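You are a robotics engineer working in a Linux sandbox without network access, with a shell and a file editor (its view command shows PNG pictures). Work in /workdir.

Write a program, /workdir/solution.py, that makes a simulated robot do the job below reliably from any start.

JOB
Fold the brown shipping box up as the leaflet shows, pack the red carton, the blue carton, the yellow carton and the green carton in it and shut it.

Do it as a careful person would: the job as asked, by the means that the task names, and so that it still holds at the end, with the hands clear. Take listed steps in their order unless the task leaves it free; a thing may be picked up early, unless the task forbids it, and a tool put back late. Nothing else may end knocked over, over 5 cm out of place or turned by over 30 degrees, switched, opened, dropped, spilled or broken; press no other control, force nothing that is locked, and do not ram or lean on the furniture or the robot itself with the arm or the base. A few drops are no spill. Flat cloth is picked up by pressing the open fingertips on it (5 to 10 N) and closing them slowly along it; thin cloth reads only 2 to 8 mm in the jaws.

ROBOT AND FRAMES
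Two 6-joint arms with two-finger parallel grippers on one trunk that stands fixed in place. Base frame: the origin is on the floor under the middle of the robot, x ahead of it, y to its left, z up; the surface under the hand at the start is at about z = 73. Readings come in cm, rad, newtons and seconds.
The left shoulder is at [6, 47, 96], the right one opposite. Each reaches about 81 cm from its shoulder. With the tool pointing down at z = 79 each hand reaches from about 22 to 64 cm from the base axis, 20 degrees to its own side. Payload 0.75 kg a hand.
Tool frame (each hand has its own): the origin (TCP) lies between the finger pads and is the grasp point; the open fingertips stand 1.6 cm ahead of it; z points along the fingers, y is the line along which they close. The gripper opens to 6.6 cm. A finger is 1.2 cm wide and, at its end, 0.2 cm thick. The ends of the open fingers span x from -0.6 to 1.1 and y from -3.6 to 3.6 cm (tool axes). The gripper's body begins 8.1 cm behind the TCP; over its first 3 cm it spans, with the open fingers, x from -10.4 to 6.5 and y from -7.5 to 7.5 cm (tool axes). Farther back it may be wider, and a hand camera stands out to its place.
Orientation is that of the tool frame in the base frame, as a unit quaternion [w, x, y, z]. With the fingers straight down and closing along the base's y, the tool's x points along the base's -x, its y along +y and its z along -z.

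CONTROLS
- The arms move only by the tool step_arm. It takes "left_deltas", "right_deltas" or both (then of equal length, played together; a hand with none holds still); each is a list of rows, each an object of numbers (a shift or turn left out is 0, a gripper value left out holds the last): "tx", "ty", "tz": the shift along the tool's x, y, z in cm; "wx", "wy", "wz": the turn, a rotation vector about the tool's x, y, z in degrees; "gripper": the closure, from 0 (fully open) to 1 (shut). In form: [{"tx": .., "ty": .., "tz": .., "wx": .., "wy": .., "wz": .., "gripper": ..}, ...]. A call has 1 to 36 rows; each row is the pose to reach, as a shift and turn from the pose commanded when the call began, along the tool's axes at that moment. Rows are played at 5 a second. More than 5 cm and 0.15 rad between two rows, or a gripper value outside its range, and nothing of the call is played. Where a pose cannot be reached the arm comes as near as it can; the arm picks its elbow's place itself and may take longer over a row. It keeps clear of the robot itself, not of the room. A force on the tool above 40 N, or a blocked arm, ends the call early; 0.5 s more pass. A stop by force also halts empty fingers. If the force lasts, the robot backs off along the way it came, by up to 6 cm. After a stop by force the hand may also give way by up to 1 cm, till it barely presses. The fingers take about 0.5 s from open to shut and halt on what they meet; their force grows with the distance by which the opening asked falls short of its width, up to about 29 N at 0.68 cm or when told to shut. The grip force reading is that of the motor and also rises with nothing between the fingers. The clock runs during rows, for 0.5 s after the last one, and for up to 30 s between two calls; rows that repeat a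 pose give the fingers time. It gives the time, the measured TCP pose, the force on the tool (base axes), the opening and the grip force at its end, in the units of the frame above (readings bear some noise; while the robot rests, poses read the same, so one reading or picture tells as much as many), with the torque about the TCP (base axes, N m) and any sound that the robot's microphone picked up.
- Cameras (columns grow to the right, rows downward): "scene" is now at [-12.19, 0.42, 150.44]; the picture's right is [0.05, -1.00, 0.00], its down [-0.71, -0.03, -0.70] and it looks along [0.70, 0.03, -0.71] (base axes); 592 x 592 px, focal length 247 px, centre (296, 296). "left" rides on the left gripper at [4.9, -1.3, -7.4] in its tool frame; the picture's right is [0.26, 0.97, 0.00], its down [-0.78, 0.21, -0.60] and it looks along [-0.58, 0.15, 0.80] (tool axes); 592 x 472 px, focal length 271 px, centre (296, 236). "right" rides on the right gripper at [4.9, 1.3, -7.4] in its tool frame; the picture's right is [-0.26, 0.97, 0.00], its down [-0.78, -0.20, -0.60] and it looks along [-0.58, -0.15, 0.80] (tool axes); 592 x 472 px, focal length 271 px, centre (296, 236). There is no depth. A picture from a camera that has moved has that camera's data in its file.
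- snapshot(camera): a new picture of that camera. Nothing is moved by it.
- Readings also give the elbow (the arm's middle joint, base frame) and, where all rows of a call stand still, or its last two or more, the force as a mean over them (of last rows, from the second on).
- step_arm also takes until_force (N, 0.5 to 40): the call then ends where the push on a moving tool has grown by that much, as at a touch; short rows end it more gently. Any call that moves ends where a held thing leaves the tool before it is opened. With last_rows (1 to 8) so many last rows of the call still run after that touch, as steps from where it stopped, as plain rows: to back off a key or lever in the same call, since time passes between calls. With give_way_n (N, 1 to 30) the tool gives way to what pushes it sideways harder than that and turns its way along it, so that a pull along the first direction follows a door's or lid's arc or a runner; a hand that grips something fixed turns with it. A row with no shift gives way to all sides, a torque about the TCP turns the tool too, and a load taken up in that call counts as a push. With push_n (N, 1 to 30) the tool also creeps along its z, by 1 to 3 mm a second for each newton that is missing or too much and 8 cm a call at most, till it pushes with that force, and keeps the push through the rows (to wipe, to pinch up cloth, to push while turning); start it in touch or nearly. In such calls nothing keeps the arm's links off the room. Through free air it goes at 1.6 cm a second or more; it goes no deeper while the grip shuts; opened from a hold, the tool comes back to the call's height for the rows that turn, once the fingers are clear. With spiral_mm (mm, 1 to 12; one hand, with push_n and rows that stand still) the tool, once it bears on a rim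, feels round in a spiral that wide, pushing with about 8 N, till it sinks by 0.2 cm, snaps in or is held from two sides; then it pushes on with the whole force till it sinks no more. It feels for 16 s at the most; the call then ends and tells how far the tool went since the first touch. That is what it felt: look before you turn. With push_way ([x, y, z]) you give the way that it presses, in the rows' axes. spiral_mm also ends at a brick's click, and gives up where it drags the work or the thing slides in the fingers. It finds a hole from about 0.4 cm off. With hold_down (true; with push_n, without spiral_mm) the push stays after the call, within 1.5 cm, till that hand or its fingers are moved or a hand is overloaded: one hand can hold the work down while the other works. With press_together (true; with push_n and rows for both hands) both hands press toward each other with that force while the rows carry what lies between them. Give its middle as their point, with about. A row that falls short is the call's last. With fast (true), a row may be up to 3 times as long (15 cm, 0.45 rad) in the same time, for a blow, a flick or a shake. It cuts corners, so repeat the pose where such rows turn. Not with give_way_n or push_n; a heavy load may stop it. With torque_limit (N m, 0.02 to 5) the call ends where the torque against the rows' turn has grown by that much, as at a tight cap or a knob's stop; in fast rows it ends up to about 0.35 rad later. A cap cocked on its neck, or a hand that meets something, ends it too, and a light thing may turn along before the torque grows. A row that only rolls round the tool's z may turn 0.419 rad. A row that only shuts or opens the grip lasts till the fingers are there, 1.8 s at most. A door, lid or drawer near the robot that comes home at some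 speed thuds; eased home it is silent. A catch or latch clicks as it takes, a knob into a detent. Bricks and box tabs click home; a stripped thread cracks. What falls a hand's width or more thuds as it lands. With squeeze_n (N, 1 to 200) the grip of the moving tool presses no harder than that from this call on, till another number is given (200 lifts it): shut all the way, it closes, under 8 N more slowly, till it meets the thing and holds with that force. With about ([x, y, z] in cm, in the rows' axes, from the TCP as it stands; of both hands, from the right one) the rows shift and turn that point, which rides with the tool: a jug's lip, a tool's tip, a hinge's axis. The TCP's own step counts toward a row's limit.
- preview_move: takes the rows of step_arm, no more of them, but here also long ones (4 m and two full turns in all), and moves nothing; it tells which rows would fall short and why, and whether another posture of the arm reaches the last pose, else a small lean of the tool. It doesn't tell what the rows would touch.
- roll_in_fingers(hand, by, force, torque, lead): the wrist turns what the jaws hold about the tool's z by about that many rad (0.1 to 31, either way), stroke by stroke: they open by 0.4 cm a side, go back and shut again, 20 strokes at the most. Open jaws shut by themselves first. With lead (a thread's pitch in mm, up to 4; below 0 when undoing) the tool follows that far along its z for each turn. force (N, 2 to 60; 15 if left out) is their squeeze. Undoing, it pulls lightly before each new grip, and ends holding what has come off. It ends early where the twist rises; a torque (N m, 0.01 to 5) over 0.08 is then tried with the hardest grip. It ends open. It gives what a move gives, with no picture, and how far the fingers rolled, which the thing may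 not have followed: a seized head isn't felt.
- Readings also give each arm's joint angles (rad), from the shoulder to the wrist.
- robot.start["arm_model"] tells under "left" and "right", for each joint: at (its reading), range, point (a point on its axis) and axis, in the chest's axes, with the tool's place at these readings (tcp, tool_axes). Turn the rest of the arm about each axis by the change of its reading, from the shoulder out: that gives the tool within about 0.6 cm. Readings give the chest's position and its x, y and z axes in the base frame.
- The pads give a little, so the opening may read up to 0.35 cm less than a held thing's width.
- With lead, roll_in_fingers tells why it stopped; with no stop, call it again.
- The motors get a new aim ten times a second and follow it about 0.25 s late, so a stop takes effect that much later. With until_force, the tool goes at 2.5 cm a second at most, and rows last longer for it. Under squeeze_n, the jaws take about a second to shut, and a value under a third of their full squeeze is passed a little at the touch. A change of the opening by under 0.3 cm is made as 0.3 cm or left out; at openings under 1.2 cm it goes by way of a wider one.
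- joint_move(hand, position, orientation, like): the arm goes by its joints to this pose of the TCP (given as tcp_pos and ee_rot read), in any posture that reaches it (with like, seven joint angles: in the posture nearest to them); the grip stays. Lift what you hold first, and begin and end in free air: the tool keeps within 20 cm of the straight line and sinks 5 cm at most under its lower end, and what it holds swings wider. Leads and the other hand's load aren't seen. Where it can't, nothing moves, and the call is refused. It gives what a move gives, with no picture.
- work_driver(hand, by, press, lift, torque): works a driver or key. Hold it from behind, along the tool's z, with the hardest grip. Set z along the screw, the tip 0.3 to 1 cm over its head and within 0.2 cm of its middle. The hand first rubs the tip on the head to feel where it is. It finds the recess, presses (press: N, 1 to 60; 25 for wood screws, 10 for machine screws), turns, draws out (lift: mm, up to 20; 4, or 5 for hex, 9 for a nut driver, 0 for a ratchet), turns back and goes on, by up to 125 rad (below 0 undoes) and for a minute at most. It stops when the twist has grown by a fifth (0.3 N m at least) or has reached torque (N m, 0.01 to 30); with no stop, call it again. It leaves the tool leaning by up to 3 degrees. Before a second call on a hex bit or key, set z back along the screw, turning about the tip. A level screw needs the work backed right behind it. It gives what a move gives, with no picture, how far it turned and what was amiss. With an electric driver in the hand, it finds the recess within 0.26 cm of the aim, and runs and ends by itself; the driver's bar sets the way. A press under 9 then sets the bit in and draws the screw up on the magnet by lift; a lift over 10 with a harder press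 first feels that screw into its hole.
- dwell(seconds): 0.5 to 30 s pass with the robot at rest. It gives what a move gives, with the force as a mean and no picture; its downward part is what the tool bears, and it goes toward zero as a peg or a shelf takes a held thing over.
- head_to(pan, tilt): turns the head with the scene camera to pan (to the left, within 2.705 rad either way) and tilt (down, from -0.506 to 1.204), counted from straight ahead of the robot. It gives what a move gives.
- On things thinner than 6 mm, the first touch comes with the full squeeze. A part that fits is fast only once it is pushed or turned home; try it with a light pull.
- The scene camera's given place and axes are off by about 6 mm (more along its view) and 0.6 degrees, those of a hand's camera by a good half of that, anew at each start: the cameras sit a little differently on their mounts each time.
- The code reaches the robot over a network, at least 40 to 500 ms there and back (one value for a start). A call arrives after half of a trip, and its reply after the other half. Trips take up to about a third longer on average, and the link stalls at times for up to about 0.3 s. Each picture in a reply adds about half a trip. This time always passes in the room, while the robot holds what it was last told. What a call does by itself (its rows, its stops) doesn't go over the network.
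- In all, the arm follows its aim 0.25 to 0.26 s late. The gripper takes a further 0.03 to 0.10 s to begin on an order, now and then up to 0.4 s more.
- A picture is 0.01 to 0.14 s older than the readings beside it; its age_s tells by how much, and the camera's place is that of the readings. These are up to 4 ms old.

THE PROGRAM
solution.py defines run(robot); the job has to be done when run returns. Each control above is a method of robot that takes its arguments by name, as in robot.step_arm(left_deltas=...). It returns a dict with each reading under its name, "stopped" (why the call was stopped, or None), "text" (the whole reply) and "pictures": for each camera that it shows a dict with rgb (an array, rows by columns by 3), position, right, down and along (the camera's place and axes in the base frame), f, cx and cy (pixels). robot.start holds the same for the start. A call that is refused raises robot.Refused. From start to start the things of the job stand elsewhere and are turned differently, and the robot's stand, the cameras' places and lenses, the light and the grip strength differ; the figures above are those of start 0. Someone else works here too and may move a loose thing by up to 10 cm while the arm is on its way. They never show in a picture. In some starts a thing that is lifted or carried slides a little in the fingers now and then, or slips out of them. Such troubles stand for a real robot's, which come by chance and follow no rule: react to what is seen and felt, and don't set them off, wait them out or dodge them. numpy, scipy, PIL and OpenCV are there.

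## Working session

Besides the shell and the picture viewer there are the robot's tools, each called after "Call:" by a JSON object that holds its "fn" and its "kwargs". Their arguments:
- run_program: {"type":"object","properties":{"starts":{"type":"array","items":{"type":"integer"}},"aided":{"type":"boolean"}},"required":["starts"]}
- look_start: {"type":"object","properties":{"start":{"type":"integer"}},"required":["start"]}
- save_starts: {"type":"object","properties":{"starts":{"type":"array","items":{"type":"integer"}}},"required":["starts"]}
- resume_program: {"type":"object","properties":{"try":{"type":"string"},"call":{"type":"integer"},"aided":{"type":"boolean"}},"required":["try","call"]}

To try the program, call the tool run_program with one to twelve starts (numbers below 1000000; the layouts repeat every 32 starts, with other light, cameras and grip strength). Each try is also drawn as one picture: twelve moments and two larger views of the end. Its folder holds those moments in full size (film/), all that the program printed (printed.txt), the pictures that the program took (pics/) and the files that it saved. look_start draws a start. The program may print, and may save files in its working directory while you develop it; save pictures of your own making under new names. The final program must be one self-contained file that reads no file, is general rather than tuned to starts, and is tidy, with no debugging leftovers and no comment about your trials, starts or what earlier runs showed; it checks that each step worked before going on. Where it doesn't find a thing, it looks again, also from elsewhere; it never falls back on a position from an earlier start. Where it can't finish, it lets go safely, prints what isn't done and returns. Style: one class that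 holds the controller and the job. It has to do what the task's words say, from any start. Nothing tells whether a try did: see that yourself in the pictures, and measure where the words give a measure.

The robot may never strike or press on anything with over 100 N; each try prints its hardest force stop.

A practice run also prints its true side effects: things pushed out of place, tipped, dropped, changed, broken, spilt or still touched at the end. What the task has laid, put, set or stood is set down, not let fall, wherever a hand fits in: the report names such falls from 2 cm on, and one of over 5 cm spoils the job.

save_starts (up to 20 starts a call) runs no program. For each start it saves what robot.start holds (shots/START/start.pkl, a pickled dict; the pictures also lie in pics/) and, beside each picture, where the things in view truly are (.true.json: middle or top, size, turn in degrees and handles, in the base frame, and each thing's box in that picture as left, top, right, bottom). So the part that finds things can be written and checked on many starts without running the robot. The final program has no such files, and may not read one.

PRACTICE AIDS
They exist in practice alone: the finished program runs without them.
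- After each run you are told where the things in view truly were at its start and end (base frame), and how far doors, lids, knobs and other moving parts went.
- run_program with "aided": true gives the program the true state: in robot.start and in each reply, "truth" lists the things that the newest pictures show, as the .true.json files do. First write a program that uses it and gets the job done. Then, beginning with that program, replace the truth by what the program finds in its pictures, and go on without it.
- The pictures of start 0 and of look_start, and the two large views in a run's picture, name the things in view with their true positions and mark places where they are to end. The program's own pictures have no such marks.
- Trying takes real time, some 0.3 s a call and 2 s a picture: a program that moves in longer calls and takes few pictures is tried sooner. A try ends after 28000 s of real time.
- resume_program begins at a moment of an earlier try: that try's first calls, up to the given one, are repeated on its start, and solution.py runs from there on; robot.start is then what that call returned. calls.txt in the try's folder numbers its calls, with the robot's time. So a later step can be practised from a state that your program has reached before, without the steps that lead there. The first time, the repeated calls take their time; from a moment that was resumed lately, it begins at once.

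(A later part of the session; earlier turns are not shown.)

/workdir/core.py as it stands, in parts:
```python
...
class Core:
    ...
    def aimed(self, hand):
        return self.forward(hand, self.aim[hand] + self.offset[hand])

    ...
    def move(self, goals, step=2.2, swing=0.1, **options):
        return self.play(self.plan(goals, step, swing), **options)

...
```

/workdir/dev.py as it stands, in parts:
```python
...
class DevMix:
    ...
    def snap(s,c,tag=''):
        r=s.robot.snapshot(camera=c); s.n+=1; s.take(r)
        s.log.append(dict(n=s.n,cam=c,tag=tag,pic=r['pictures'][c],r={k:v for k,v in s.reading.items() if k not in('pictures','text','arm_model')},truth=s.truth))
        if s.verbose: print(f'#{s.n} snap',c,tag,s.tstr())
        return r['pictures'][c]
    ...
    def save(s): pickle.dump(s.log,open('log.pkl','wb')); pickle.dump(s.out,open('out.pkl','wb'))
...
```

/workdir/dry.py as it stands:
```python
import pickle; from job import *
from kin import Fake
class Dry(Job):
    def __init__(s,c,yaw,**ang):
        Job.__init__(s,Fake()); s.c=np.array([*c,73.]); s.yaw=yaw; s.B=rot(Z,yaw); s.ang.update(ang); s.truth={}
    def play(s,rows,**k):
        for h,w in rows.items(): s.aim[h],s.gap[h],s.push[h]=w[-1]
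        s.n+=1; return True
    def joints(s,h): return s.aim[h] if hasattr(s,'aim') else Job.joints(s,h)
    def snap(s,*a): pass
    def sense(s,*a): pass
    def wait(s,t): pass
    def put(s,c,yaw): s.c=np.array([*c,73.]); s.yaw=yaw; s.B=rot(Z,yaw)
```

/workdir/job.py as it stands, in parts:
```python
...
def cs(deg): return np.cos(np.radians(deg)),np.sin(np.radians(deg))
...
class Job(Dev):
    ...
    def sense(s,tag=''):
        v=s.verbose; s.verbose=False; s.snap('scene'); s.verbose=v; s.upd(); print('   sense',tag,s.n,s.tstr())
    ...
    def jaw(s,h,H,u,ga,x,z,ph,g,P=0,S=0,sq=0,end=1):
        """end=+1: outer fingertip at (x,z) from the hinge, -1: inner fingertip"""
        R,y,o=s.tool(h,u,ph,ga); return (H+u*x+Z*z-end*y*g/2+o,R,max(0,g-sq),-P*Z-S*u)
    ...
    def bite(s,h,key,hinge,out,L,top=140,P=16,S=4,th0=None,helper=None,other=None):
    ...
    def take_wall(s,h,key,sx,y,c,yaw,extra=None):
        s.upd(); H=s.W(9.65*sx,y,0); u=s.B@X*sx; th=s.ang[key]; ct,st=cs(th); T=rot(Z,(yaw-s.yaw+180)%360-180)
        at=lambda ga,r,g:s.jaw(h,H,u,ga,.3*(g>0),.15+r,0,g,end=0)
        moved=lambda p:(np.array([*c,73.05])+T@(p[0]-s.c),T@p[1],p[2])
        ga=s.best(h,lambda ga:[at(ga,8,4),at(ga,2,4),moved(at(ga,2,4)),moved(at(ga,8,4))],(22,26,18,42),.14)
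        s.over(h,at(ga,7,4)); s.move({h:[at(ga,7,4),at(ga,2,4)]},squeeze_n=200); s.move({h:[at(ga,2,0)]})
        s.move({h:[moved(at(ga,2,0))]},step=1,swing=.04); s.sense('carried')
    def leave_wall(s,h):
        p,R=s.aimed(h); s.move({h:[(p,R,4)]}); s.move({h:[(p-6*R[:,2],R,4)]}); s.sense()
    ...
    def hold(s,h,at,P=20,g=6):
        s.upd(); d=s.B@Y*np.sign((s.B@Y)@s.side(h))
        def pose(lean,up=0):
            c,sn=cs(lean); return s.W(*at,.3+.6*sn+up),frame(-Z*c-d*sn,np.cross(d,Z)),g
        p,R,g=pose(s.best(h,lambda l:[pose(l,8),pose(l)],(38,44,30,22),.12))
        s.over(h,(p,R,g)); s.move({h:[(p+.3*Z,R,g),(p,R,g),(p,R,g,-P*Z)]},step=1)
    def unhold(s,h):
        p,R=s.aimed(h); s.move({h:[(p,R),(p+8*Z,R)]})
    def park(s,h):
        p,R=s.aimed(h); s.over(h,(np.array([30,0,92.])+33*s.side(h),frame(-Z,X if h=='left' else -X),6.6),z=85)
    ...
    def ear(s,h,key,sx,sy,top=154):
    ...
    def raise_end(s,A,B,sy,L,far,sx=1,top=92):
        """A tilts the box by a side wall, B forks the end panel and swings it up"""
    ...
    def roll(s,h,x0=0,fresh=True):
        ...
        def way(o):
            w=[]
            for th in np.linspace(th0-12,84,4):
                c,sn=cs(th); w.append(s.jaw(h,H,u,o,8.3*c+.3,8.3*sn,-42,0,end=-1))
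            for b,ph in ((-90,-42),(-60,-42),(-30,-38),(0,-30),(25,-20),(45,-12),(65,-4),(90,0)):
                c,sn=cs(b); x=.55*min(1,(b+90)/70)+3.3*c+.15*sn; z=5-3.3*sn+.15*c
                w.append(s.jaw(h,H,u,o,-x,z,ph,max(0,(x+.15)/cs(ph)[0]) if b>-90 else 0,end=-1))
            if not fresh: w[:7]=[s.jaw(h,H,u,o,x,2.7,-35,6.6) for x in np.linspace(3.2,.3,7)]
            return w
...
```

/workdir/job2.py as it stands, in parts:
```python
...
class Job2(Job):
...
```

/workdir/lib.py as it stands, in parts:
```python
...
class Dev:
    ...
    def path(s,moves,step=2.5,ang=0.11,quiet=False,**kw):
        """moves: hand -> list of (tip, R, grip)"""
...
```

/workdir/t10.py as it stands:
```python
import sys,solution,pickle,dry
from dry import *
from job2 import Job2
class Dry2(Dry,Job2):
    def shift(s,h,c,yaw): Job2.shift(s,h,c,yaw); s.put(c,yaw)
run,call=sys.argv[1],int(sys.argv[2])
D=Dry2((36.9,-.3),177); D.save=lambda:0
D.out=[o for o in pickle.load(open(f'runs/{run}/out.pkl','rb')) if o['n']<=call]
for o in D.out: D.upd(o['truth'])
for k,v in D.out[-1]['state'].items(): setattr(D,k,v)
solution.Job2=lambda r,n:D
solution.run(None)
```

View /workdir/runs/066_start0/film.png

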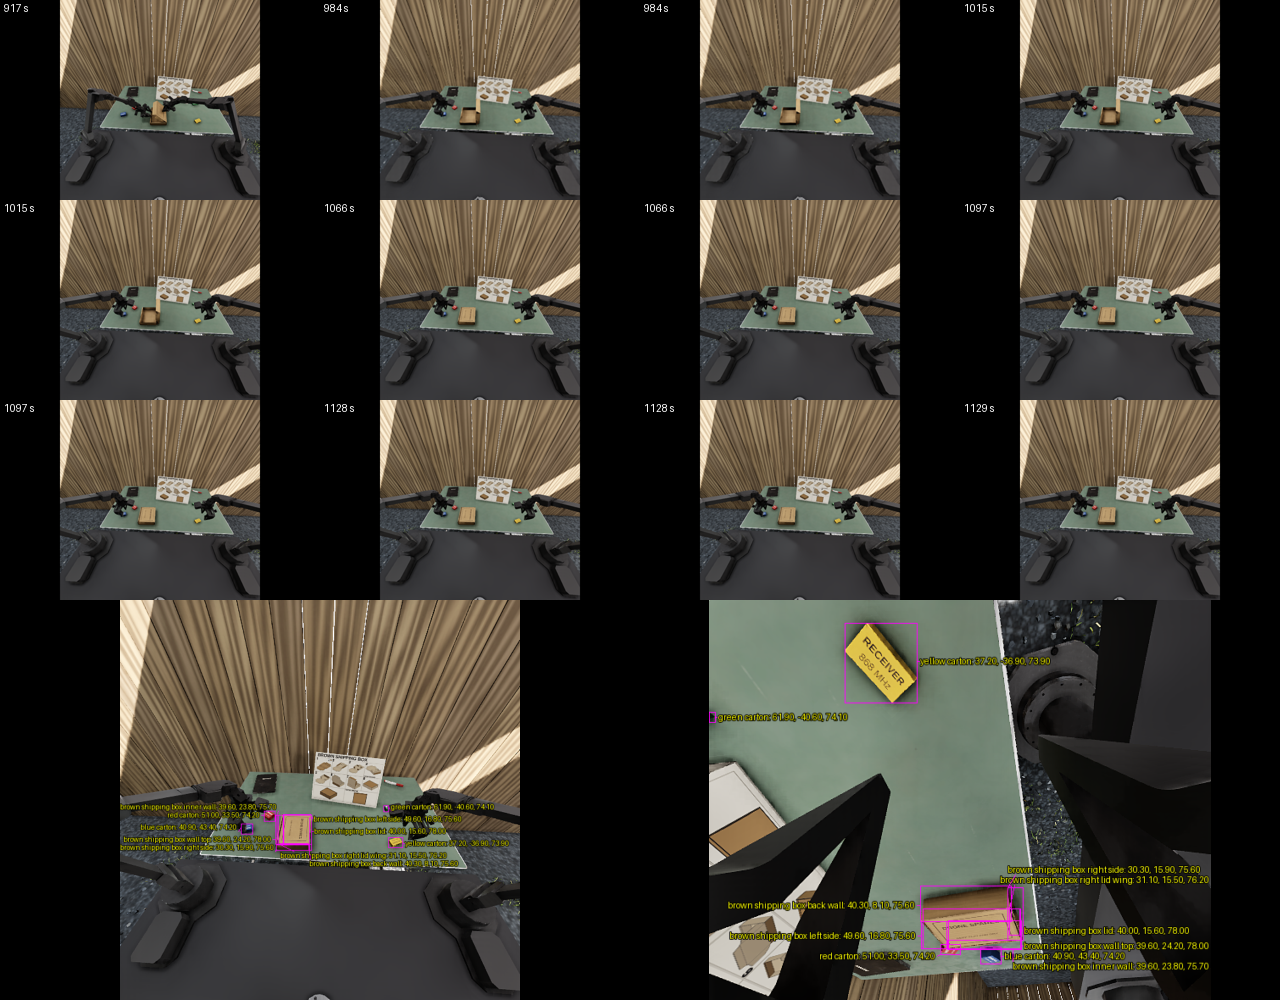

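```bash
cd /workdir && for r in 051 052 055; do echo == $r; cat runs/${r}_start0/solution.py; cut -c1-200 runs/${r}_start0/printed.txt | head -24; done
```

```text
== 051
import sys; sys.path.insert(0,'/workdir')
from job import *
def run(robot):
    d=Job(robot,'040_start0')
    try:
        d.park('right'); d.bite('left','sL',(-9.65,-5),-X,4.78,top=156); d.bite('left','sR',(9.65,-5),X,4.78,top=156); d.park('left'); d.sense()
    finally: d.save()
   option (12, 42) [0.24]
bite 78 a=4.8 78:85/0/-0.6/a5.1 88:94/0/-0.5/a5.2 98:102/0/-0.3/a5.2 108:112/0/-0.3/a5.1 117:125/0/-0.6/a5.0 127:133/0/-0.5/a4.9 137:142/2/-0.5/a4.8 147:146/4/-0.3/a4.6 156:150/10/-0.2/a4.5 held 157.1
   sense  146 [38.0, 6.5, 73.1] -179.0 t0 sR=81 sL=90 feR=-4 feL=-33 beL=-33
   option (12, 42) [0.24]
  !! 160 stopped in row 1 (left hand): the held thing left the tool; the commanded pose is now the  []
  !! 161 stopped in row 2 (left hand): the held thing left the tool; the commanded pose is now the  []
  !! 162 stopped in row 1 (left hand): the held thing left the tool; the commanded pose is now the  []
bite 81 a=5.0 81:88/0/-0.6/a4.9 90:94/0/-0.4/a4.9 100:106/0/-0.5/a5.0 109:113/0/-0.2/a5.0 119:124/0/-0.3/a5.0 128:136/0/-0.6/a4.9 138:144/1/-0.6/a4.8 147:150/4/-0.4/a4.6 157:158/1/-0.6/a4.2 held 158.6
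   sense  166 [39.3, 6.3, 73.2] -178.0 t0 sR=93 sL=90 feR=-38 feL=-32 beR=-38 beL=-33
   sense  169 [39.3, 6.3, 73.2] -178.0 t0 sR=93 feR=-38 feL=-32 beR=-38
== 052
import sys; sys.path.insert(0,'/workdir')
from job import *
def run(robot):
    d=Job(robot,'051_start0')
    try:
        d.hold('right',(0,11.5))
        d.ear('left','feR',1,-1); d.ear('left','feL',-1,-1)
        d.park('left'); d.unhold('right')
        d.take_wall('right','sR',1,3,(37.3,.6),177); d.leave_wall('right'); d.park('right')
        if not robot: d.put((37.3,.6),177)
        d.hold('left',(0,-11.5))
        d.ear('right','beR',1,1); d.ear('right','beL',-1,1)
        d.park('right'); d.unhold('left'); d.park('left'); d.sense()
        d.raise_end('right','left',-1,10,32.2)
        if not robot: d.ang['fw']=50
        d.park('left'); d.hold('right',(0,2.5),g=2); d.roll('left')
        p,R=d.aimed('left'); d.verbose=True; d.move({'left':[(p,R,3)]}); d.move({'left':[(p+7*Z,R,3)]})
        d.sense(); d.snap('left')
    finally: d.save()
   option 38 [0.42]
   option (0, -1) [-1.03  0.22]
  !! 178 stopped in row 7 (left hand): the force on the tool passed its limit at 40 N (the readings []
   held  45:47/90 90:91/92 120:94/94 154:94/95 [40.5, 5.8, 73.1] -180.0 t0 sR=95 feR=94 beR=-38 beL=-33
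   sense  182 [40.6, 5.2, 73.2] 179.0 t0 sR=95 feR=94 beR=-38 beL=-33
   option (0, -1) [-0.69  0.13 -0.86  0.1  -0.35  0.07]
   held  45:41/86 90:86/87 120:116/86 154:148/84 [38.9, 0.0, 73.2] -172.0 t1 sR=94 sL=84 feL=148 beR=-38 beL=-33
   sense  194 [38.1, -1.6, 73.1] -169.0 t0 sR=94 sL=86 feR=94 feL=84 beR=-38 beL=-33
   option 22 [0.23]
   sense carried 202 [37.2, 0.6, 73.9] 177.0 t3 sR=94 sL=86 feR=94 feL=84 beR=-38
   sense  205 [37.2, 0.6, 73.2] 177.0 t0 sR=94 sL=86 feR=94 feL=84 beR=-38 beL=-33
   option 38 [0.53]
   option (0, 1) [ 0.1  -0.06 -0.06 -0.06 -0.02 -0.02]
   held  45:44/87 90:87/85 120:118/83 154:152/81 [37.3, 0.5, 73.2] 177.0 t0 sR=81 sL=86 feR=55 feL=84 beR=152
   sense  220 [37.3, 0.5, 73.2] 177.0 t0 sR=84 sL=86 feR=55 feL=84 beR=86
   option (-10, 1) [ 0.06 -0.33  0.09 -0.52 -5.08 -2.39]
   held  45:45/86 90:90/85 120:119/84 154:151/84 [37.2, 0.5, 73.2] 177.0 t0 sR=84 sL=84 feR=55 feL=84 beR=86 beL=151 wL=1
   sense  232 [37.2, 0.5, 73.2] 177.0 t0 sR=84 sL=86 feR=55 feL=84 beR=86 beL=86
   sense  238 [37.2, 0.5, 73.2] 177.0 t0 feR=55 beR=86 wL=1
   option 22 [0.2]
   option (0, 1) [0.46]
#243 R[9.38 3.44 5.08] e[-0.27  0.11  0.11] F[-2. -5. -3.] w0.2/29 L[  2.81 -17.96   3.21] e[-0.19  0.2   0.25] F[ 4. -2.  2.] w4.6/0 | [37.2, 0.3, 75.4] 177.0 t6 sR=87 feR=55 feL=84 beR=86 beL=86 bw=
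   sense tilted 244 [37.2, 0.3, 75.4] 177.0 t6 sR=87 feR=55 feL=84 beR=86 beL=86 bw=1
#245 snap left  [37.2, 0.3, 75.4] 177.0 t6 sR=87 feR=55 feL=84 beR=86 beL=86 bw=1
== 055
import sys; sys.path.insert(0,'/workdir')
from job import *
def run(robot):
    d=Job(robot,'054_start0'); h='left'; r='right'
    def fine(): print('     ',{v:d.truth[k]['now'] for k,v in SHORT.items() if k in d.truth and v in('sR','sL','fw','wt','iw')})
    try:
        d.verbose=True; p,R=d.aimed(h)
        def at(o,z,P=0):
            T=frame(d.B@np.array([-np.tan(np.radians(o[0])),-np.tan(np.radians(o[2])),-1]),d.B@X*o[1]); return d.W(6,-7.85,z),T,0,-P*Z
        o=d.best(r,lambda o:[at(o,8),at(o,5)],[(l,f,k) for k in (10,20) for l in (10,20) for f in (1,-1)],.2)
        d.over(r,at(o,8),z=83); d.move({r:[at(o,6.2),at(o,5.5)]},step=.5); d.snap(r)
        for P in (10,20,30): d.move({r:[at(o,5.2,P)]*2}); fine()
        d.move({h:[(p,R,1)]*2}); fine(); d.move({h:[(p,R,0)]*2}); fine()
        d.move({r:[at(o,6),at(o,9)]}); fine()
        d.move({h:[(p,R,3)]*2}); fine()
    finally: d.save()
   option (20, 1, 10) [0.09 0.07 0.28]
#263 R[ 6.02 -7.84 10.13] e[0.02 0.01 0.13] F[ 1. 10.  1.] w0.0/23 | [36.5, -0.2, 73.2] 176.0 t0 sR=88 sL=88 feR=90 feL=90 beR=77 beL=70 fw=90 wt=60 iw=120 wL=1
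#264 R[ 5.91 -7.82  5.69] e[-0.09  0.03  0.19] F[-0. -2.  2.] w0.0/22 | [36.5, -0.3, 73.2] 176.0 t0 sR=88 sL=88 feR=90 feL=90 beR=77 beL=70 fw=90 wt=60 iw=119 wL=1
#265 snap right  [36.5, -0.3, 73.2] 176.0 t0 sR=88 sL=88 feR=90 beL=70 fw=90 wt=60 iw=119 wL=1
#266 R[ 5.96 -7.7   5.14] e[-0.04  0.15 -0.06] F[-1. -3. 16.] w0.0/22 | [36.5, -0.3, 73.2] 176.0 t0 sR=88 sL=88 feR=90 beL=70 fw=90 wt=60 iw=119 wL=1
      {'sR': 88.0, 'sL': 88.0, 'fw': 90.5, 'wt': 60.4, 'iw': 119.0}
#267 R[ 5.96 -7.78  5.25] e[-0.04  0.07  0.05] F[-2. -8. 25.] w0.0/23 | [36.5, -0.3, 73.2] 176.0 t0 sR=88 sL=88 feR=90 beL=70 fw=90 wt=61 iw=119 wL=1
      {'sR': 88.0, 'sL': 88.0, 'fw': 90.5, 'wt': 60.9, 'iw': 118.6}
#268 R[ 5.97 -7.66  5.07] e[-0.03  0.19 -0.13] F[ -3. -14.  33.] w0.0/23 | [36.5, -0.3, 73.2] 176.0 t0 sR=88 sL=88 feR=90 beL=70 fw=90 wt=68 iw=112 wL=1
      {'sR': 88.3, 'sL': 88.3, 'fw': 90.4, 'wt': 68.5, 'iw': 111.5}
  !! 269  ['heard: click, click']
#269 L[-6.2  -8.28  2.23] e[-0.13  0.03  0.15] F[ 6. -4. -0.] w1.2/1 | [36.5, -0.3, 73.1] 176.0 t0 sR=89 sL=89 feR=90 beL=70 fw=91 wt=83 iw=97 wL=1
      {'sR': 88.9, 'sL': 88.9, 'fw': 90.6, 'wt': 82.9, 'iw': 96.8}
#270 L[-6.07 -8.24  2.16] e[-0.    0.06  0.07] F[-2.  1.  7.] w0.9/16 | [36.6, -0.2, 73.1] 176.0 t0 sR=89 sL=89 feR=90 beL=70 fw=90 wt=86 iw=95 wL=1
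      {'sR': 89.0, 'sL': 89.0, 'fw': 90.5, 'wt': 85.5, 'iw': 95.0}
#271 R[ 6.   -7.72  8.46] e[ 0.    0.13 -0.54] F[-1.  1. -3.] w0.0/22 | [36.6, -0.3, 73.1] 176.0 t0 sR=89 sL=89 feR=90 beL=70 fw=90 wt=86 iw=95 wL=1
      {'sR': 89.1, 'sL': 89.1, 'fw': 90.2, 'wt': 85.6, 'iw': 94.9}
#272 L[-6.18 -8.32  2.18] e[-0.11 -0.01  0.1 ] F[ 2. -2.  1.] w3.0/0 | [36.6, -0.3, 73.1] 176.0 t0 sR=89 sL=89 feR=90 beL=70 fw=89 wt=84 iw=95 wL=1
      {'sR': 89.1, 'sL': 89.1, 'fw': 89.4, 'wt': 83.9, 'iw': 95.2}
```

```bash
cd /workdir && cat vis0.py t3.py t4.py; cat runs/005_start0/solution.py; grep -h "^bite" runs/040_start0/printed.txt runs/038_start0/printed.txt | cut -c1-250
```

```text
from lib import *
import cv2
from scipy.ndimage import map_coordinates
HALF=[(0,-17.95),(3.5,-17.95),(3.7,-18.25),(6.8,-18.25),(7,-17.95),(9.05,-17.95),(9.3,-13.6),(10,-13.52),(13.2,-13.52),(14.22,-11.55),(14.25,-7.7),(14.43,-7.7),(14.43,7.9),(14.25,7.9),(14.25,11.4),(13.15,13.35),(9.8,13.35),(9.7,13.6),(10.6,14.3),(11.5,15.3),(12.3,16.6),(13,18.05),(13,26.1),(9.2,27.7),(8.6,28.3),(7.45,32.2),(0,32.2)]
def outline(half):
    P=np.array(half+[(-x,y) for x,y in half[::-1]],float)
    pts=[];nrm=[]
    for a,b in zip(P,np.roll(P,-1,0)):
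        L=np.linalg.norm(b-a)
        if L<.6: continue
        t=(b-a)/L
        for u in np.arange(.25,L-.2,.4): pts.append(a+t*u); nrm.append([t[1],-t[0]])
    return np.c_[pts,np.full(len(pts),.3)],np.c_[nrm,np.zeros(len(pts))]
def proj(P,C,R,pic):
    Q=(P-C)@R
    return np.c_[Q[:,0]/Q[:,2]*pic['f']+pic['cx']-.5,Q[:,1]/Q[:,2]*pic['f']+pic['cy']-.5],Q[:,2]
def card(rgb):
    f=cv2.GaussianBlur(rgb.astype(np.float32),(0,0),.8)
    s=f.sum(2)+30
    return (f[...,0]-f[...,1])/s,s
def fit(pic,C,R,pts,nrm,ranges=(45,35,25,15,10,6,4,3,3)):
    c,s=card(pic['rgb']); h,w=c.shape
    for rg in ranges:
        u,z=proj(pts,C,R,pic); u2,_=proj(pts+.01*np.cross(Z,nrm),C,R,pic); u3,_=proj(pts+.01*nrm,C,R,pic)
        t=u2-u; t/=np.linalg.norm(t,axis=1)[:,None]; n=np.c_[t[:,1],-t[:,0]]; n*=np.sign(((u3-u)*n).sum(1))[:,None]
        ok=(z>2)&(u[:,0]>3)&(u[:,0]<w-4)&(u[:,1]>3)&(u[:,1]<h-4)
        k=np.arange(-rg-4,rg+4.01,.5)
        S=u[ok,None]+k[None,:,None]*n[ok,None]
        cs=map_coordinates(c,[S[...,1],S[...,0]],order=1,mode='nearest'); ss=map_coordinates(s,[S[...,1],S[...,0]],order=1,mode='nearest')
        g=cs[:,6:-10]-cs[:,10:-6]
        good=(cs[:,:-16]>.035)&(cs[:,16:]<-.015)&(ss[:,16:]>130)
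        g=g*good
        i=g.argmax(1); m=g.max(1)>.02; ar=np.arange(len(i)); ii=np.clip(i,1,g.shape[1]-2)
        g0=cs[:,6:-10]-cs[:,10:-6]
        a,b,cc=g0[ar,ii-1],g0[ar,ii],g0[ar,ii+1]
        dd=k[8:-8][ii]+.5*np.clip(.5*(a-cc)/np.minimum(a-2*b+cc,-1e-6),-1,1)
        P=pts[ok][m]; N=n[ok][m]; tg=(u[ok]+dd[:,None]*n[ok])[m]
        if len(P)<10: return C,R,0,9
        for it in range(5):
            def res(x):
                return ((proj(P,C+x[:3],Rot.from_rotvec(x[3:]).as_matrix()@R,pic)[0]-tg)*N).sum(1)
            r=res(np.zeros(6)); J=np.array([(res(e*1e-5)-r)/1e-5 for e in np.eye(6)]).T
            wt=1/(1+(r/max(.6,rg/5))**2)
            x=-np.linalg.solve(J.T@(J*wt[:,None])+np.diag([1,1,1,200,200,200])*rg**2/4,J.T@(r*wt))
            C=C+x[:3]; R=Rot.from_rotvec(x[3:]).as_matrix()@R
    k=abs(r)<1.5; fit.last=(P[k],N[k],tg[k])
    return C,R,int(k.sum()),np.median(abs(r))
def campose(pic,c,B):
    R=np.column_stack([pic['right'],pic['down'],pic['along']]); U,_,V=np.linalg.svd(R)
    return B.T@(pic['position']-c),B.T@U@V
def rect(pic,C,R,k=30):
    xs=np.arange(-16,16,1/k); ys=np.arange(-20,34,1/k); gx,gy=np.meshgrid(xs,ys,indexing='ij')
    P=np.c_[gx.ravel(),gy.ravel(),np.full(gx.size,.3)]
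    u,z=proj(P,C,R,pic); u[z<1]=-99
    u=u.reshape(*gx.shape,2).astype(np.float32)
    return cv2.remap(pic['rgb'],u[...,0],u[...,1],cv2.INTER_LINEAR),z.reshape(gx.shape)
from vis0 import *
pts,nrm=outline(HALF)
out=[]
for s,c,yaw in((0,[43.1,3.1,73],160.7),(1,[34.8,9,73],-175.3),(12,[43.4,12.7,73],-14.8)):
    L=pickle.load(open(f'runs/005_start{s}/log.pkl','rb')); B=rot(Z,yaw); c=np.array(c)
    M,rec=pickle.load(open(f'runs/005_start{s}/rec.pkl','rb'))
    for l in L:
        if l['cam']=='scene': continue
        C0,R0=campose(l['pic'],c,B); C,R,n,e=fit(l['pic'],C0,R0,pts,nrm)
        rr=[x for x in rec if x[3]['time']==l['r']['time']][0]
        if n>60 and e<.5: out.append((s,l['cam'],l['r'],c+B@C,B@R,c+B@C0,B@R0,n,e,fit.last,c,B,rr[1],rr[2]))
pickle.dump(out,open('pnp.pkl','wb'))
from vis0 import *
from scipy.optimize import least_squares
out=pickle.load(open('pnp.pkl','rb'))
pic=dict(f=270.8,cx=296,cy=236)
for s in (0,1):
    M,_=pickle.load(open(f'runs/005_start{s}/rec.pkl','rb'))
    for h in H:
        K=Kin(M[h],np.array([0,0,96.]))
        D=[]
        for ss,hh,r,C,R,C0,R0,n,e,cor,c_,B_,cmd,q0 in out:
            if ss!=s or hh!=h: continue
            c,B=c_,B_; q=np.array(r[h+"_joint angles"]); p,Rt,A,P=K.fk(q,True)
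            qc,_=K.ik(*cmd,q)
            D.append((q,Rt.T@(C0-p),Rt.T@R0,cor,np.cross(A,p-P)[:,2]/50,np.sign(q-q0)[K.J],C,R,(qc-q)[K.J]))
        mp=np.mean([d[1] for d in D],0); mR=Rot.from_matrix([d[2] for d in D]).mean().as_matrix()
        def cam(x,d):
            q=d[0].copy(); q[K.J]+=x[:6]+x[12:18]*d[4]+x[18:24]*d[5]; p,Rt=K.fk(q)
            return p+Rt@(mp+x[6:9]),Rt@Rot.from_rotvec(x[9:12]).as_matrix()@mR,p
        print(s,h,len(D),mp)
        for nx,sg in((12,[.1]*6+[.5]*3+[.01]*3),(18,[.1]*6+[.5]*3+[.01]*3+[.03]*6),(24,[.1]*6+[.5]*3+[.01]*3+[.03]*12)):
            def res(y,split=False):
                x=np.r_[y[:nx],np.zeros(24-nx)]; o=[]; b=y[nx:]
                for d in D:
                    C,R,_=cam(x,d); P,N,tg=d[3]
                    o.append(((proj(P@(rot(Z,b[2])@B).T+c+[b[0],b[1],0],C,R,{**pic,'f':270.8+b[3]})[0]-tg)*N).sum(1))
                return o if split else np.r_[np.hstack(o),y[:nx]/sg*3,b[:3]/[.05,.05,.1]*3,b[3]]
            y=least_squares(res,np.zeros(nx+4),loss='soft_l1',x_scale=np.r_[sg,1,1,1,1],max_nfev=12).x
            o=res(y,True); x=np.r_[y[:nx],np.zeros(24-nx)]
            E=[]
            for d in D:
                if len(d[3][0])>120:
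                    C,R,p=cam(x,d); E.append(d[6]+d[7]@R.T@(p-C)-p)
            print('  ',nx,'rms px',np.sqrt(np.mean(np.hstack(o)**2)).round(2),'tcp',np.std(E,0),'dq',np.degrees(x[:6]),'mount',x[6:9],np.degrees(x[9:12]),'df',y[-1].round(1))
            if nx>12: print('       grav',np.degrees(x[12:18]),'back',np.degrees(x[18:]))
import sys; sys.path.insert(0,'/workdir')
from lib import *
def run(robot):
    d=Dev(robot)
    T={t['name']:t for t in robot.start['truth']}
    b=T['brown shipping box']; B=rot(Z,b['yaw']); c=np.array(b['centre']); c[2]=73
    W=lambda *p:c+B@np.array(p,float)
    rng=np.random.default_rng(int(c[0]*10))
    rec=[]
    for h,sg in (('left',1),('right',-1)):
        o='right' if h=='left' else 'left'
        d.go(o,[25,-sg*38,100],DOWN)
        K=Kin(robot.start['arm_model'][h],np.array([0,0,96.]))
        k=0
        while k<24:
            tip=W(rng.uniform(-12,12),rng.uniform(-18,28),rng.uniform(4,16))
            if tip[0]>54: continue
            R=rot([*rng.normal(size=2),0],rng.uniform(0,45))@rot(Z,rng.uniform(-110,110))@DOWN
            q=np.array(d.r[h+'_joint angles']); p0,R0=d.cmd[h]; ok=True
            for u in np.linspace(0,1,9):
                Ru=R0@Rot.from_rotvec(rvec(R0.T@R)*u).as_matrix()
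                q,e=K.ik(d.ctip(h)*(1-u)+u*tip-1.6*Ru[:,2],Ru,q)
                if e>.05 or (np.minimum(q-K.rng[:,0],K.rng[:,1]-q)[K.J]<.15).any() or q[5]<.25: ok=False;break
            if not ok: continue
            cam=tip-1.6*R[:,2]+R@[4.9,-1.3*sg,-7.4]; al=R@unit([-.58,.15*sg,.8])
            if al[2]>-.6: continue
            hit=B.T@(cam+al*(73-cam[2])/al[2]-c)
            if abs(hit[0])>10 or not -14<hit[1]<28: continue
            k+=1
            q0=np.array(d.r[h+'_joint angles'])
            d.go(h,tip,R,quiet=True); rec.append((h,d.cmd[h],q0,d.r))
            d.snap(h)
            if k%2==0:
                for j in range(3):
                    q0=np.array(d.r[h+'_joint angles'])
                    d.go(h,d.ctip(h)+rng.normal(size=3)*[.7,.7,.5],quiet=True); rec.append((h,d.cmd[h],q0,d.r))
        d.go(h,[25,sg*38,100],DOWN)
        d.snap('scene')
    d.save(); pickle.dump((robot.start['arm_model'],[(a,b,c,{k:v for k,v in r.items() if k!='pictures'}) for a,b,c,r in rec]),open('rec.pkl','wb'))
bite 22 a=1.4 22:22/7/-0.1/a1.5 29:29/7/-0.4/a1.3 36:34/6/-0.9/a0.8 42:39/5/-0.8/a0.8 49:45/3/-0.7/a0.8 56:51/1/-0.7/a0.8 62:58/0/-0.6/a0.8 69:63/4/-0.7/a0.6 76:68/2/-0.6/a0.7 held 68.7
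bite 37 a=2.0 37:47/2/-0.6/a2.3 50:62/0/-0.9/a2.2 63:74/0/-0.9/a2.3 76:82/0/-0.5/a2.4 89:93/0/-0.4/a2.2 102:107/0/-0.6/a2.2 115:119/0/-0.6/a2.1 128:134/3/-0.4/a2.0 141:136/7/-0.2/a2.0 held 137.5
bite 12 a=1.2 12:9/8/0.7/a1.5 18:15/7/0.7/a1.6 25:22/8/0.6/a1.6 32:30/9/0.6/a1.6 38:37/9/0.6/a1.9 44:45/8/0.5/a1.8 51:52/7/0.4/a1.8 58:59/8/0.3/a1.7 64:58/4/-0.4/a0.7 held 55.5
bite 29 a=1.6 29:29/7/0.1/a1.6 36:37/8/0.0/a1.7 43:44/6/0.0/a1.6 50:53/7/-0.1/a1.6 57:60/6/-0.2/a1.6 64:68/7/-0.4/a1.5 71:70/3/-0.6/a0.9 78:77/0/-0.5/a1.1 86:84/0/-0.4/a1.0 held 83.7
bite 46 a=2.5 46:64/3/-1.0/a2.8 58:72/1/-0.7/a2.8 70:82/0/-0.6/a2.9 81:91/0/-0.5/a2.9 93:101/0/-0.4/a3.0 105:110/0/-0.2/a3.0 117:124/0/-0.3/a3.1 128:136/6/-0.1/a3.0 140:140/7/0.1/a2.9 held 142.7
bite 12 a=1.2 12:9/8/-0.7/a0.6 18:14/7/-0.7/a0.6 25:20/7/-0.7/a0.7 32:25/6/-0.7/a0.8 38:30/5/-0.9/a0.4 44:35/4/-0.8/a0.5 51:41/4/-0.7/a0.6 58:45/2/-0.7/a0.2 64:50/2/-0.6/a0.3 held 49.7
```

```bash
cd /workdir && cat > solution.py <<'EOF'
import sys; sys.path.insert(0,'/workdir')
from job2 import *
def run(robot):
    d=Job2(robot,'040_start0')
    try:
        d.park('right'); d.bite('left','sL',(-9.65,-5),-X,4.78,top=149); d.bite('left','sR',(9.65,-5),X,4.78,top=147); d.park('left'); d.sense()
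        d.hold('right',(0,11.5))
        d.ear('left','feR',1,-1); d.ear('left','feL',-1,-1)
        d.park('left'); d.unhold('right')
        d.take_wall('right','sR',1,3,(37.3,.6),177); d.leave_wall('right'); d.park('right')
        if not robot: d.put((37.3,.6),177)
        d.hold('left',(0,-11.5))
        d.ear('right','beR',1,1); d.ear('right','beL',-1,1)
        d.park('right'); d.unhold('left'); d.park('left'); d.sense()
        d.raise_end('right','left',-1,10,32.2)
        if not robot: d.ang['fw']=50
        d.park('left'); d.hold('right',(0,2.5),g=2); d.roll('left')
        p,R=d.aimed('left'); d.verbose=True; d.move({'left':[(p,R,1.2)]*2}); d.move({'left':[(p,R,3)]}); d.move({'left':[(p+7*Z,R,3)]})
        d.sense(); d.snap('left')
    finally: d.save()
EOF
python3 t10.py 040_start0 127 | cut -c1-150 | grep -v "^bite\|held"
```

```text
   option (12, 42) [0.24]
   option (12, 42) [0.24]
   option 38 [0.43]
   option (0, -1) [-1.09  0.29]
   option (0, -1) [-1.59  0.26]
   option 22 [0.23]
   option 38 [0.53]
   option (0, 1) [ 0.15 -0.06  0.08  0.02 -0.04 -0.04]
   option (-10, 1) [ 0.06 -0.98  0.14 -1.1  -5.52 -0.75]
   option 22 [0.23]
   option (0, 1) [0.46]
   option 38 [0.39]
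   option (0, 1) [0.26]
```

Call:
{"fn": "resume_program", "kwargs": {"try": "040_start0", "call": 127, "aided": true}}

```text
start 0: the program crashed; ended at 499 s after 110 calls; force stops 0; side effects: none; picture: runs/067_start0/film.png
truly, at the start (base frame, cm): brown shipping box middle [43.1, 3.1, 73.1], turned 161.0 degrees; red carton middle [51.0, 33.5, 74.2], turned -124.0 degrees; brown shipping box inside top [43.1, 3.0, 73.3], turned 161.0 degrees; blue carton middle [40.9, 43.4, 74.2], turned 110.0 degrees; yellow carton middle [37.6, -35.3, 73.9], turned 110.0 degrees; green carton middle [61.9, -40.6, 74.1], turned -74.0 degrees; brown shipping box lid middle [36.3, -16.4, 73.1], turned to 0.0 degrees (shut 90.0, open 0.0); brown shipping box back wall middle [39.6, -6.9, 73.1], turned to -0.0 degrees (shut 90.0, open 0.0); brown shipping box left lid wing middle [46.6, -20.3, 73.1], turned to 0.0 degrees (shut 90.0, open 0.0); brown shipping box right front ear middle [35.3, 17.2, 73.1], turned to -0.0 degrees (shut 90.0, open 0.0); brown shipping box lid flap middle [33.1, -25.4, 73.1], turned to 0.0 degrees (shut 90.0, open 0.0); brown shipping box left back ear middle [51.0, -10.8, 73.1], turned to 0.0 degrees (shut 90.0, open 0.0); brown shipping box right lid wing middle [25.8, -13.0, 73.1], turned to 0.0 degrees (shut 90.0, open 0.0); brown shipping box wall top middle [47.5, 15.7, 73.1], turned to -0.0 degrees (shut 90.0, open 0.0); brown shipping box front wall middle [46.6, 13.1, 73.1], turned to -0.0 degrees (shut 90.0, open 0.0); brown shipping box inner wall middle [48.4, 18.2, 73.1], turned to -0.0 degrees (shut 90.0, open 0.0)
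truly, at the end (base frame, cm): brown shipping box middle [36.6, 0.4, 73.2], turned 176.0 degrees; red carton middle [51.0, 33.5, 74.2], turned -124.0 degrees; brown shipping box inside top [36.5, 0.2, 73.3], turned 176.0 degrees; blue carton middle [40.9, 43.4, 74.2], turned 110.0 degrees; yellow carton middle [37.5, -35.7, 73.9], turned 111.0 degrees; brown shipping box lid flap middle [34.2, -29.8, 73.2], turned to 0.4 degrees (shut 90.0, open 0.0); brown shipping box lid middle [34.9, -20.2, 73.1], turned to 0.0 degrees (shut 90.0, open 0.0); brown shipping box right lid wing middle [23.9, -19.6, 73.2], turned to 0.5 degrees (shut 90.0, open 0.0); brown shipping box inner wall middle [37.8, 16.3, 73.2], turned to 0.0 degrees (shut 90.0, open 0.0); brown shipping box left lid wing middle [45.9, -21.4, 73.2], turned to 1.1 degrees (shut 90.0, open 0.0); brown shipping box wall top middle [37.6, 13.6, 73.2], turned to 0.8 degrees (shut 90.0, open 0.0); brown shipping box right front ear middle [30.3, 8.9, 75.7], turned to 85.3 degrees (shut 90.0, open 0.0); brown shipping box front wall middle [37.4, 10.9, 73.2], turned to -0.0 degrees (shut 90.0, open 0.0); brown shipping box back wall middle [35.7, -10.2, 73.2], turned to -0.0 degrees (shut 90.0, open 0.0); brown shipping box right back ear middle [28.8, -7.0, 75.7], turned to 86.6 degrees (shut 90.0, open 0.0); brown shipping box left back ear middle [43.1, -8.2, 75.7], turned to 86.0 degrees (shut 90.0, open 0.0)
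truly, parts that move: brown shipping box lid turns from 90 (shut) to 0 (open) degrees: 0 at the start, -0.3 to 0.5 on the way, 0 at the end; brown shipping box back wall turns from 90 (shut) to 0 (open) degrees: -0 at the start, -1 to 12.9 on the way, -0 at the end; brown shipping box left lid wing turns from 90 (shut) to 0 (open) degrees: 0 at the start, 0 to 1.2 on the way, 1.1 at the end; brown shipping box right front ear turns from 90 (shut) to 0 (open) degrees: -0 at the start, -42.3 to 149.8 on the way, 85.3 at the end; brown shipping box lid flap turns from 90 (shut) to 0 (open) degrees: 0 at the start, 0 to 0.5 on the way, 0.4 at the end; brown shipping box left back ear turns from 90 (shut) to 0 (open) degrees: 0 at the start, -53.1 to 151.7 on the way, 86 at the end; brown shipping box right lid wing turns from 90 (shut) to 0 (open) degrees: 0 at the start, 0 to 0.7 on the way, 0.5 at the end; brown shipping box wall top turns from 90 (shut) to 0 (open) degrees: -0 at the start, -0 to 0.8 on the way, 0.8 at the end
0/-0.5/a4.8 98:100/0/-0.3/a4.8 106:106/0/-0.1/a5.0 114:123/0/-0.7/a5.0 123:127/0/-0.4/a4.8 131:139/0/-0.7/a4.8 140:145/0/-0.8/a4.4 148:148/6/-0.4/a4.4 held 150.3
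   sense  165 [38.9, 6.4, 73.1] -179.0 t0 sR=88 sL=88 feR=-18 feL=-24 beR=-18
   sense  168 [38.9, 6.4, 73.1] -179.0 t0 sR=88 feR=-18 feL=-24 beR=-18
   option 38 [0.43]
   option (0, -1) [-0.97  0.26]
   held  45:47/87 90:91/88 120:121/89 154:150/90 [39.0, 6.6, 73.1] -178.0 t0 sR=90 feR=150 beR=-18 beL=-24 wL=1
   sense  181 [39.0, 6.6, 73.1] -178.0 t0 sR=88 feR=85 beR=-18 beL=-24
   option (0, -1) [-1.13  0.25]
   held  45:46/88 90:90/87 120:122/86 154:154/85 [39.3, 6.6, 73.2] -179.0 t1 sL=85 feL=154 beR=-18 beL=-24 wL=1
   sense  193 [39.3, 6.6, 73.1] -179.0 t0 sL=86 feR=85 feL=88 beR=-18 beL=-24
   option 22 [0.23]
   sense carried 201 [37.1, 0.6, 73.2] 177.0 t0 sR=90 sL=86 feR=85 feL=88 beR=-18
   sense  204 [37.1, 0.6, 73.2] 177.0 t0 sR=88 sL=86 feR=85 feL=88 beR=-18 beL=-24
   option 38 [0.53]
   option (0, 1) [ 0.13  0.   -0.04 -0.04 -0.01 -0.01]
   held  45:44/88 90:87/86 120:118/86 154:152/84 [36.7, 0.3, 73.2] 176.0 t0 sR=84 sL=86 feR=85 feL=88 beR=153
   sense  219 [36.6, 0.2, 73.2] 176.0 t0 sR=86 sL=86 feR=85 feL=88
   option (-10, 1) [ 0.12 -0.54  0.18 -0.72 -0.52 -0.21]
   held  45:45/86 90:90/86 120:119/86 154:151/86 [36.5, 0.2, 73.2] 176.0 t0 sR=86 sL=86 feR=85 feL=88 beL=152 wL=1
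   sense  231 [36.5, 0.2, 73.1] 176.0 t0 sR=86 sL=86 feR=85 feL=88 beL=86
   sense  237 [36.6, 0.4, 73.2] 176.0 t0 feR=85 beL=86 wL=1
   option 18 [-0.03 -0.07 -0.01 -0.14]
       22 j4=0.51 b3.1 h20.5 | j4=0.37 b-0.1 h22.7 | j4=0.32 b1.0 h23.2
       26 j4=0.42 b3.0 h21.3 | j4=0.29 b-0.2 h23.8 | j4=0.26 b0.5 h24.1
       18 j4=0.60 b3.2 h19.6 | j4=0.46 b-0.0 h21.6 | j4=0.40 b1.4 h22.3
       42 j4=0.27 b2.4 h25.1 | j4=0.31 b-0.7 h27.5 | j4=0.39 b-0.5 h27.9
Traceback (most recent call last):
  File "solution.py", line 15, in run
    d.raise_end('right','left',-1,10,32.2)
    ~~~~~~~~~~~^^^^^^^^^^^^^^^^^^^^^^^^^^^
  File "/workdir/job.py", line 179, in raise_end
    ga=s.best(A,lambda ga:[at(ga,8,4),at(ga,2,4),tilted(ga,1)],(22,26,18,42),.14)
  File "/workdir/job.py", line 30, in best
    if ms[k]<0: raise Failure('no option')
                ^^^^^^^^^^^^^^^^^^^^^^^^^^
core.Failure: no option
```

```bash
cd /workdir && cat > solution.py <<'EOF'
import sys; sys.path.insert(0,'/workdir')
from job2 import *
def run(robot):
    d=Job2(robot,'067_start0')
    try:
        d.take_wall('left','sL',-1,-2,(38.5,2),178); d.leave_wall('left'); d.park('left')
        if not robot: d.put((38.5,2),178)
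        d.raise_end('right','left',-1,10,32.2)
        if not robot: d.ang['fw']=50
        d.park('left'); d.hold('right',(0,2.5),g=2); d.roll('left')
        p,R=d.aimed('left'); d.verbose=True; d.move({'left':[(p,R,1.2)]*2}); d.move({'left':[(p,R,3)]}); d.move({'left':[(p+7*Z,R,3)]})
        d.sense(); d.snap('left')
    finally: d.save()
EOF
python3 t10.py 067_start0 237 | cut -c1-150 | grep -v "^bite\|held"
```

```text
   option 22 [0.21]
   option 22 [0.39]
   option (0, 1) [0.46]
   option 38 [0.39]
   option (0, 1) [0.26]
```

Call:
{"fn": "resume_program", "kwargs": {"try": "067_start0", "call": 237, "aided": true}}

```text
start 0: the program ran to its end; ended at 589 s after 50 calls; force stops 1, the hardest at 40 N; side effects: spares parcel inner is still touched; picture: runs/068_start0/film.png
truly, at the start (base frame, cm): brown shipping box middle [43.1, 3.1, 73.1], turned 161.0 degrees; red carton middle [51.0, 33.5, 74.2], turned -124.0 degrees; brown shipping box inside top [43.1, 3.0, 73.3], turned 161.0 degrees; blue carton middle [40.9, 43.4, 74.2], turned 110.0 degrees; yellow carton middle [37.6, -35.3, 73.9], turned 110.0 degrees; green carton middle [61.9, -40.6, 74.1], turned -74.0 degrees; brown shipping box lid middle [36.3, -16.4, 73.1], turned to 0.0 degrees (shut 90.0, open 0.0); brown shipping box back wall middle [39.6, -6.9, 73.1], turned to -0.0 degrees (shut 90.0, open 0.0); brown shipping box left lid wing middle [46.6, -20.3, 73.1], turned to 0.0 degrees (shut 90.0, open 0.0); brown shipping box right front ear middle [35.3, 17.2, 73.1], turned to -0.0 degrees (shut 90.0, open 0.0); brown shipping box lid flap middle [33.1, -25.4, 73.1], turned to 0.0 degrees (shut 90.0, open 0.0); brown shipping box left back ear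 middle [51.0, -10.8, 73.1], turned to 0.0 degrees (shut 90.0, open 0.0); brown shipping box right lid wing middle [25.8, -13.0, 73.1], turned to 0.0 degrees (shut 90.0, open 0.0); brown shipping box wall top middle [47.5, 15.7, 73.1], turned to -0.0 degrees (shut 90.0, open 0.0); brown shipping box front wall middle [46.6, 13.1, 73.1], turned to -0.0 degrees (shut 90.0, open 0.0); brown shipping box inner wall middle [48.4, 18.2, 73.1], turned to -0.0 degrees (shut 90.0, open 0.0)
truly, at the end (base frame, cm): brown shipping box middle [38.0, -0.6, 73.1], turned 178.0 degrees; red carton middle [51.0, 33.5, 74.2], turned -124.0 degrees; brown shipping box inside top [38.0, -0.8, 73.3], turned 178.0 degrees; blue carton middle [40.9, 43.4, 74.2], turned 110.0 degrees; yellow carton middle [37.4, -36.3, 73.9], turned 109.0 degrees; brown shipping box inner wall middle [38.3, 8.6, 80.0], turned to 1.7 degrees (shut 90.0, open 0.0); brown shipping box wall top middle [38.3, 9.8, 77.6], turned to 57.7 degrees (shut 90.0, open 0.0); brown shipping box front wall middle [38.3, 8.8, 75.2], turned to 58.8 degrees (shut 90.0, open 0.0); brown shipping box left front ear middle [45.0, 7.1, 75.6], turned to 88.0 degrees (shut 90.0, open 0.0); brown shipping box right front ear middle [31.5, 7.5, 75.6], turned to 86.8 degrees (shut 90.0, open 0.0); brown shipping box left back ear middle [44.8, -8.9, 75.6], turned to 85.4 degrees (shut 90.0, open 0.0); brown shipping box back wall middle [37.7, -11.2, 73.1], turned to 0.0 degrees (shut 90.0, open 0.0); brown shipping box right back ear middle [30.8, -8.4, 75.6], turned to 86.0 degrees (shut 90.0, open 0.0); brown shipping box left side middle [47.7, -0.9, 75.6], turned to 89.4 degrees (shut 90.0, open 0.0); brown shipping box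 right side middle [28.3, -0.4, 75.6], turned to 88.4 degrees (shut 90.0, open 0.0); brown shipping box lid middle [37.4, -21.3, 73.1], turned to -0.0 degrees (shut 90.0, open 0.0)
truly, parts that move: brown shipping box lid turns from 90 (shut) to 0 (open) degrees: 0 at the start, -0.5 to 1.1 on the way, -0 at the end; brown shipping box back wall turns from 90 (shut) to 0 (open) degrees: -0 at the start, -1.4 to 1.2 on the way, 0 at the end; brown shipping box left lid wing turns from 90 (shut) to 0 (open) degrees: 0 at the start, 0 to 1.2 on the way, 1 at the end; brown shipping box right front ear turns from 90 (shut) to 0 (open) degrees: -0 at the start, -42.3 to 149.8 on the way, 86.8 at the end; brown shipping box lid flap turns from 90 (shut) to 0 (open) degrees: 0 at the start, 0 to 0.5 on the way, 0.4 at the end; brown shipping box left back ear turns from 90 (shut) to 0 (open) degrees: 0 at the start, -53.1 to 151.7 on the way, 85.4 at the end; brown shipping box right lid wing turns from 90 (shut) to 0 (open) degrees: 0 at the start, 0 to 0.6 on the way, 0.5 at the end; brown shipping box wall top turns from 90 (shut) to 0 (open) degrees: -0 at the start, -0 to 97.5 on the way, 57.7 at the end
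0 sR=90 feR=87 beR=86 beL=86 fw=48 wt=1 iw=1
   sense  266 [38.5, 2.0, 73.2] 178.0 t0 sR=88 feR=86 feL=88 beR=86 beL=86 fw=48 wt=1 iw=1
   option 38 [0.39]
   option (0, 1) [0.27]
#272 L[-0.09 -8.47  8.54] e[-0.09 -0.17  0.09] F[ 4. -5.  1.] w0.0/22 | [38.5, 2.1, 73.1] 178.0 t0 sR=87 sL=89 feR=90 feL=90 beR=86 beL=86 fw=90 wt=3 iw=2
#273 L[-0.33 -7.5   7.84] e[-0.33 -0.15  0.62] F[ 4. -5.  5.] w2.6/0 | [38.5, 2.1, 73.1] 178.0 t0 sR=87 sL=89 feR=90 feL=90 beR=86 beL=86 fw=91 wt=19 iw=13
#274 L[-0.26 -6.7   6.62] e[-0.26 -0.1   1.02] F[  8. -10.  14.] w4.3/0 | [38.5, 2.1, 73.1] 178.0 t0 sR=87 sL=89 feR=95 feL=95 beR=86 beL=86 fw=91 wt=39 iw=13
#275 L[-0.52 -6.14  6.4 ] e[-0.52  0.16  2.26] F[ 16. -20.  28.] w4.6/0 | [38.7, 2.0, 73.1] 177.0 t0 sR=87 sL=89 feR=117 feL=117 beR=86 beL=86 fw=92 wt=50 iw=8
  !! 276 stopped in row 2 (left hand): the force on the tool passed its limit at 40 N (the readings []
#276 L[-0.59 -6.18  6.32] e[0. 0. 0.] F[-2. -2.  8.] w4.4/0 | [38.8, 1.9, 73.1] 177.0 t0 sR=87 sL=89 feR=109 feL=109 beR=86 beL=86 fw=91 wt=52 iw=7
#277 R[-0.5  10.36 10.4 ] e[-0.11  0.02  0.13] F[-4. -4. -5.] w2.0/0 | [38.8, 1.8, 73.1] 177.0 t0 sR=87 sL=89 feR=92 feL=93 beR=86 beL=86 fw=91 wt=52 iw=8
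#278 L[-0.87 -5.82  5.61] e[-0.87  0.91  3.02] F[11. -9. 26.] w3.3/0 | [38.9, 1.3, 73.1] 177.0 t0 sR=88 sL=89 feR=93 feL=93 beR=86 beL=86 fw=91 wt=69 iw=6
#279 L[-0.91 -5.75  5.23] e[-0.91  1.43  3.09] F[ 7. -6. 24.] w2.3/1 | [39.0, 0.9, 73.1] 177.0 t0 sR=88 sL=89 feR=93 feL=93 beR=86 beL=86 fw=91 wt=79 iw=4
#280 L[-0.97 -6.28  5.03] e[-0.97  1.59  3.18] F[ 5. -4. 25.] w1.0/1 | [39.1, 0.6, 73.1] 177.0 t0 sR=89 sL=89 feR=90 feL=90 beR=86 beL=86 fw=88 wt=87 iw=3
#281 L[-1.03 -6.42  4.98] e[-1.03  1.45  3.13] F[ 3. -3. 26.] w0.0/22 | [39.1, 0.4, 73.1] 177.0 t0 sR=89 sL=89 feR=90 feL=90 beR=86 beL=86 fw=90 wt=90 iw=1
#283 L[-0.24 -8.02  5.03] e[-1.07  1.52  3.18] F[ 3. -3. 28.] w1.3/0 | [39.1, 0.4, 73.2] 177.0 t0 sR=90 sL=90 feR=89 feL=89 beR=86 beL=86 fw=83 wt=96 iw=1
#284 L[-0.29 -8.11  4.93] e[-1.12  1.43  3.08] F[ 4. -3. 24.] w2.8/0 | [39.1, 0.4, 73.3] 177.0 t1 sR=90 sL=90 feR=89 feL=89 beR=86 beL=86 fw=75 wt=98 iw=6 bw=-1
#285 L[ 0.97 -9.53  8.63] e[ 0.14  0.01 -0.22] F[ 1.  0. -2.] w3.0/0 | [38.0, -0.6, 73.1] 178.0 t0 sR=88 sL=89 feR=87 feL=88 beR=86 beL=85 fw=59 wt=58 iw=2
   sense  286 [38.0, -0.6, 73.1] 178.0 t0 sR=88 sL=89 feR=87 beR=86 beL=85 fw=59 wt=58 iw=2
#287 snap left  [38.0, -0.6, 73.1] 178.0 t0 sR=88 sL=89 feR=87 beR=86 beL=85 fw=59 wt=58 iw=2 wL=1
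```

```bash
cd /workdir && python3 - <<'EOF'
s=open('job.py').read()
s=s.replace("w.append(s.jaw(h,H,u,o,-x,z,ph,max(0,(x+.15)/cs(ph)[0]) if b>-90 else 0,end=-1))","w.append(s.jaw(h,H,u,o,-x,z,ph,min(6.6,(x+.15+(1 if b<90 else .2))/cs(ph)[0]) if b>-90 else 0,end=-1))")
open('job.py','w').write(s)
EOF
cat > solution.py <<'EOF'
import sys; sys.path.insert(0,'/workdir')
from job2 import *
def run(robot):
    d=Job2(robot,'068_start0')
    try:
        d.park('left'); d.hold('right',(0,2.5),g=2); d.roll('left')
        p,R=d.aimed('left'); d.verbose=True; d.move({'left':[(p,R,1.2)]*2}); d.move({'left':[(p,R,3)]}); d.move({'left':[(p+7*Z,R,3)]})
        d.sense(); d.snap('left')
    finally: d.save()
EOF
```

```text
(no output)
```

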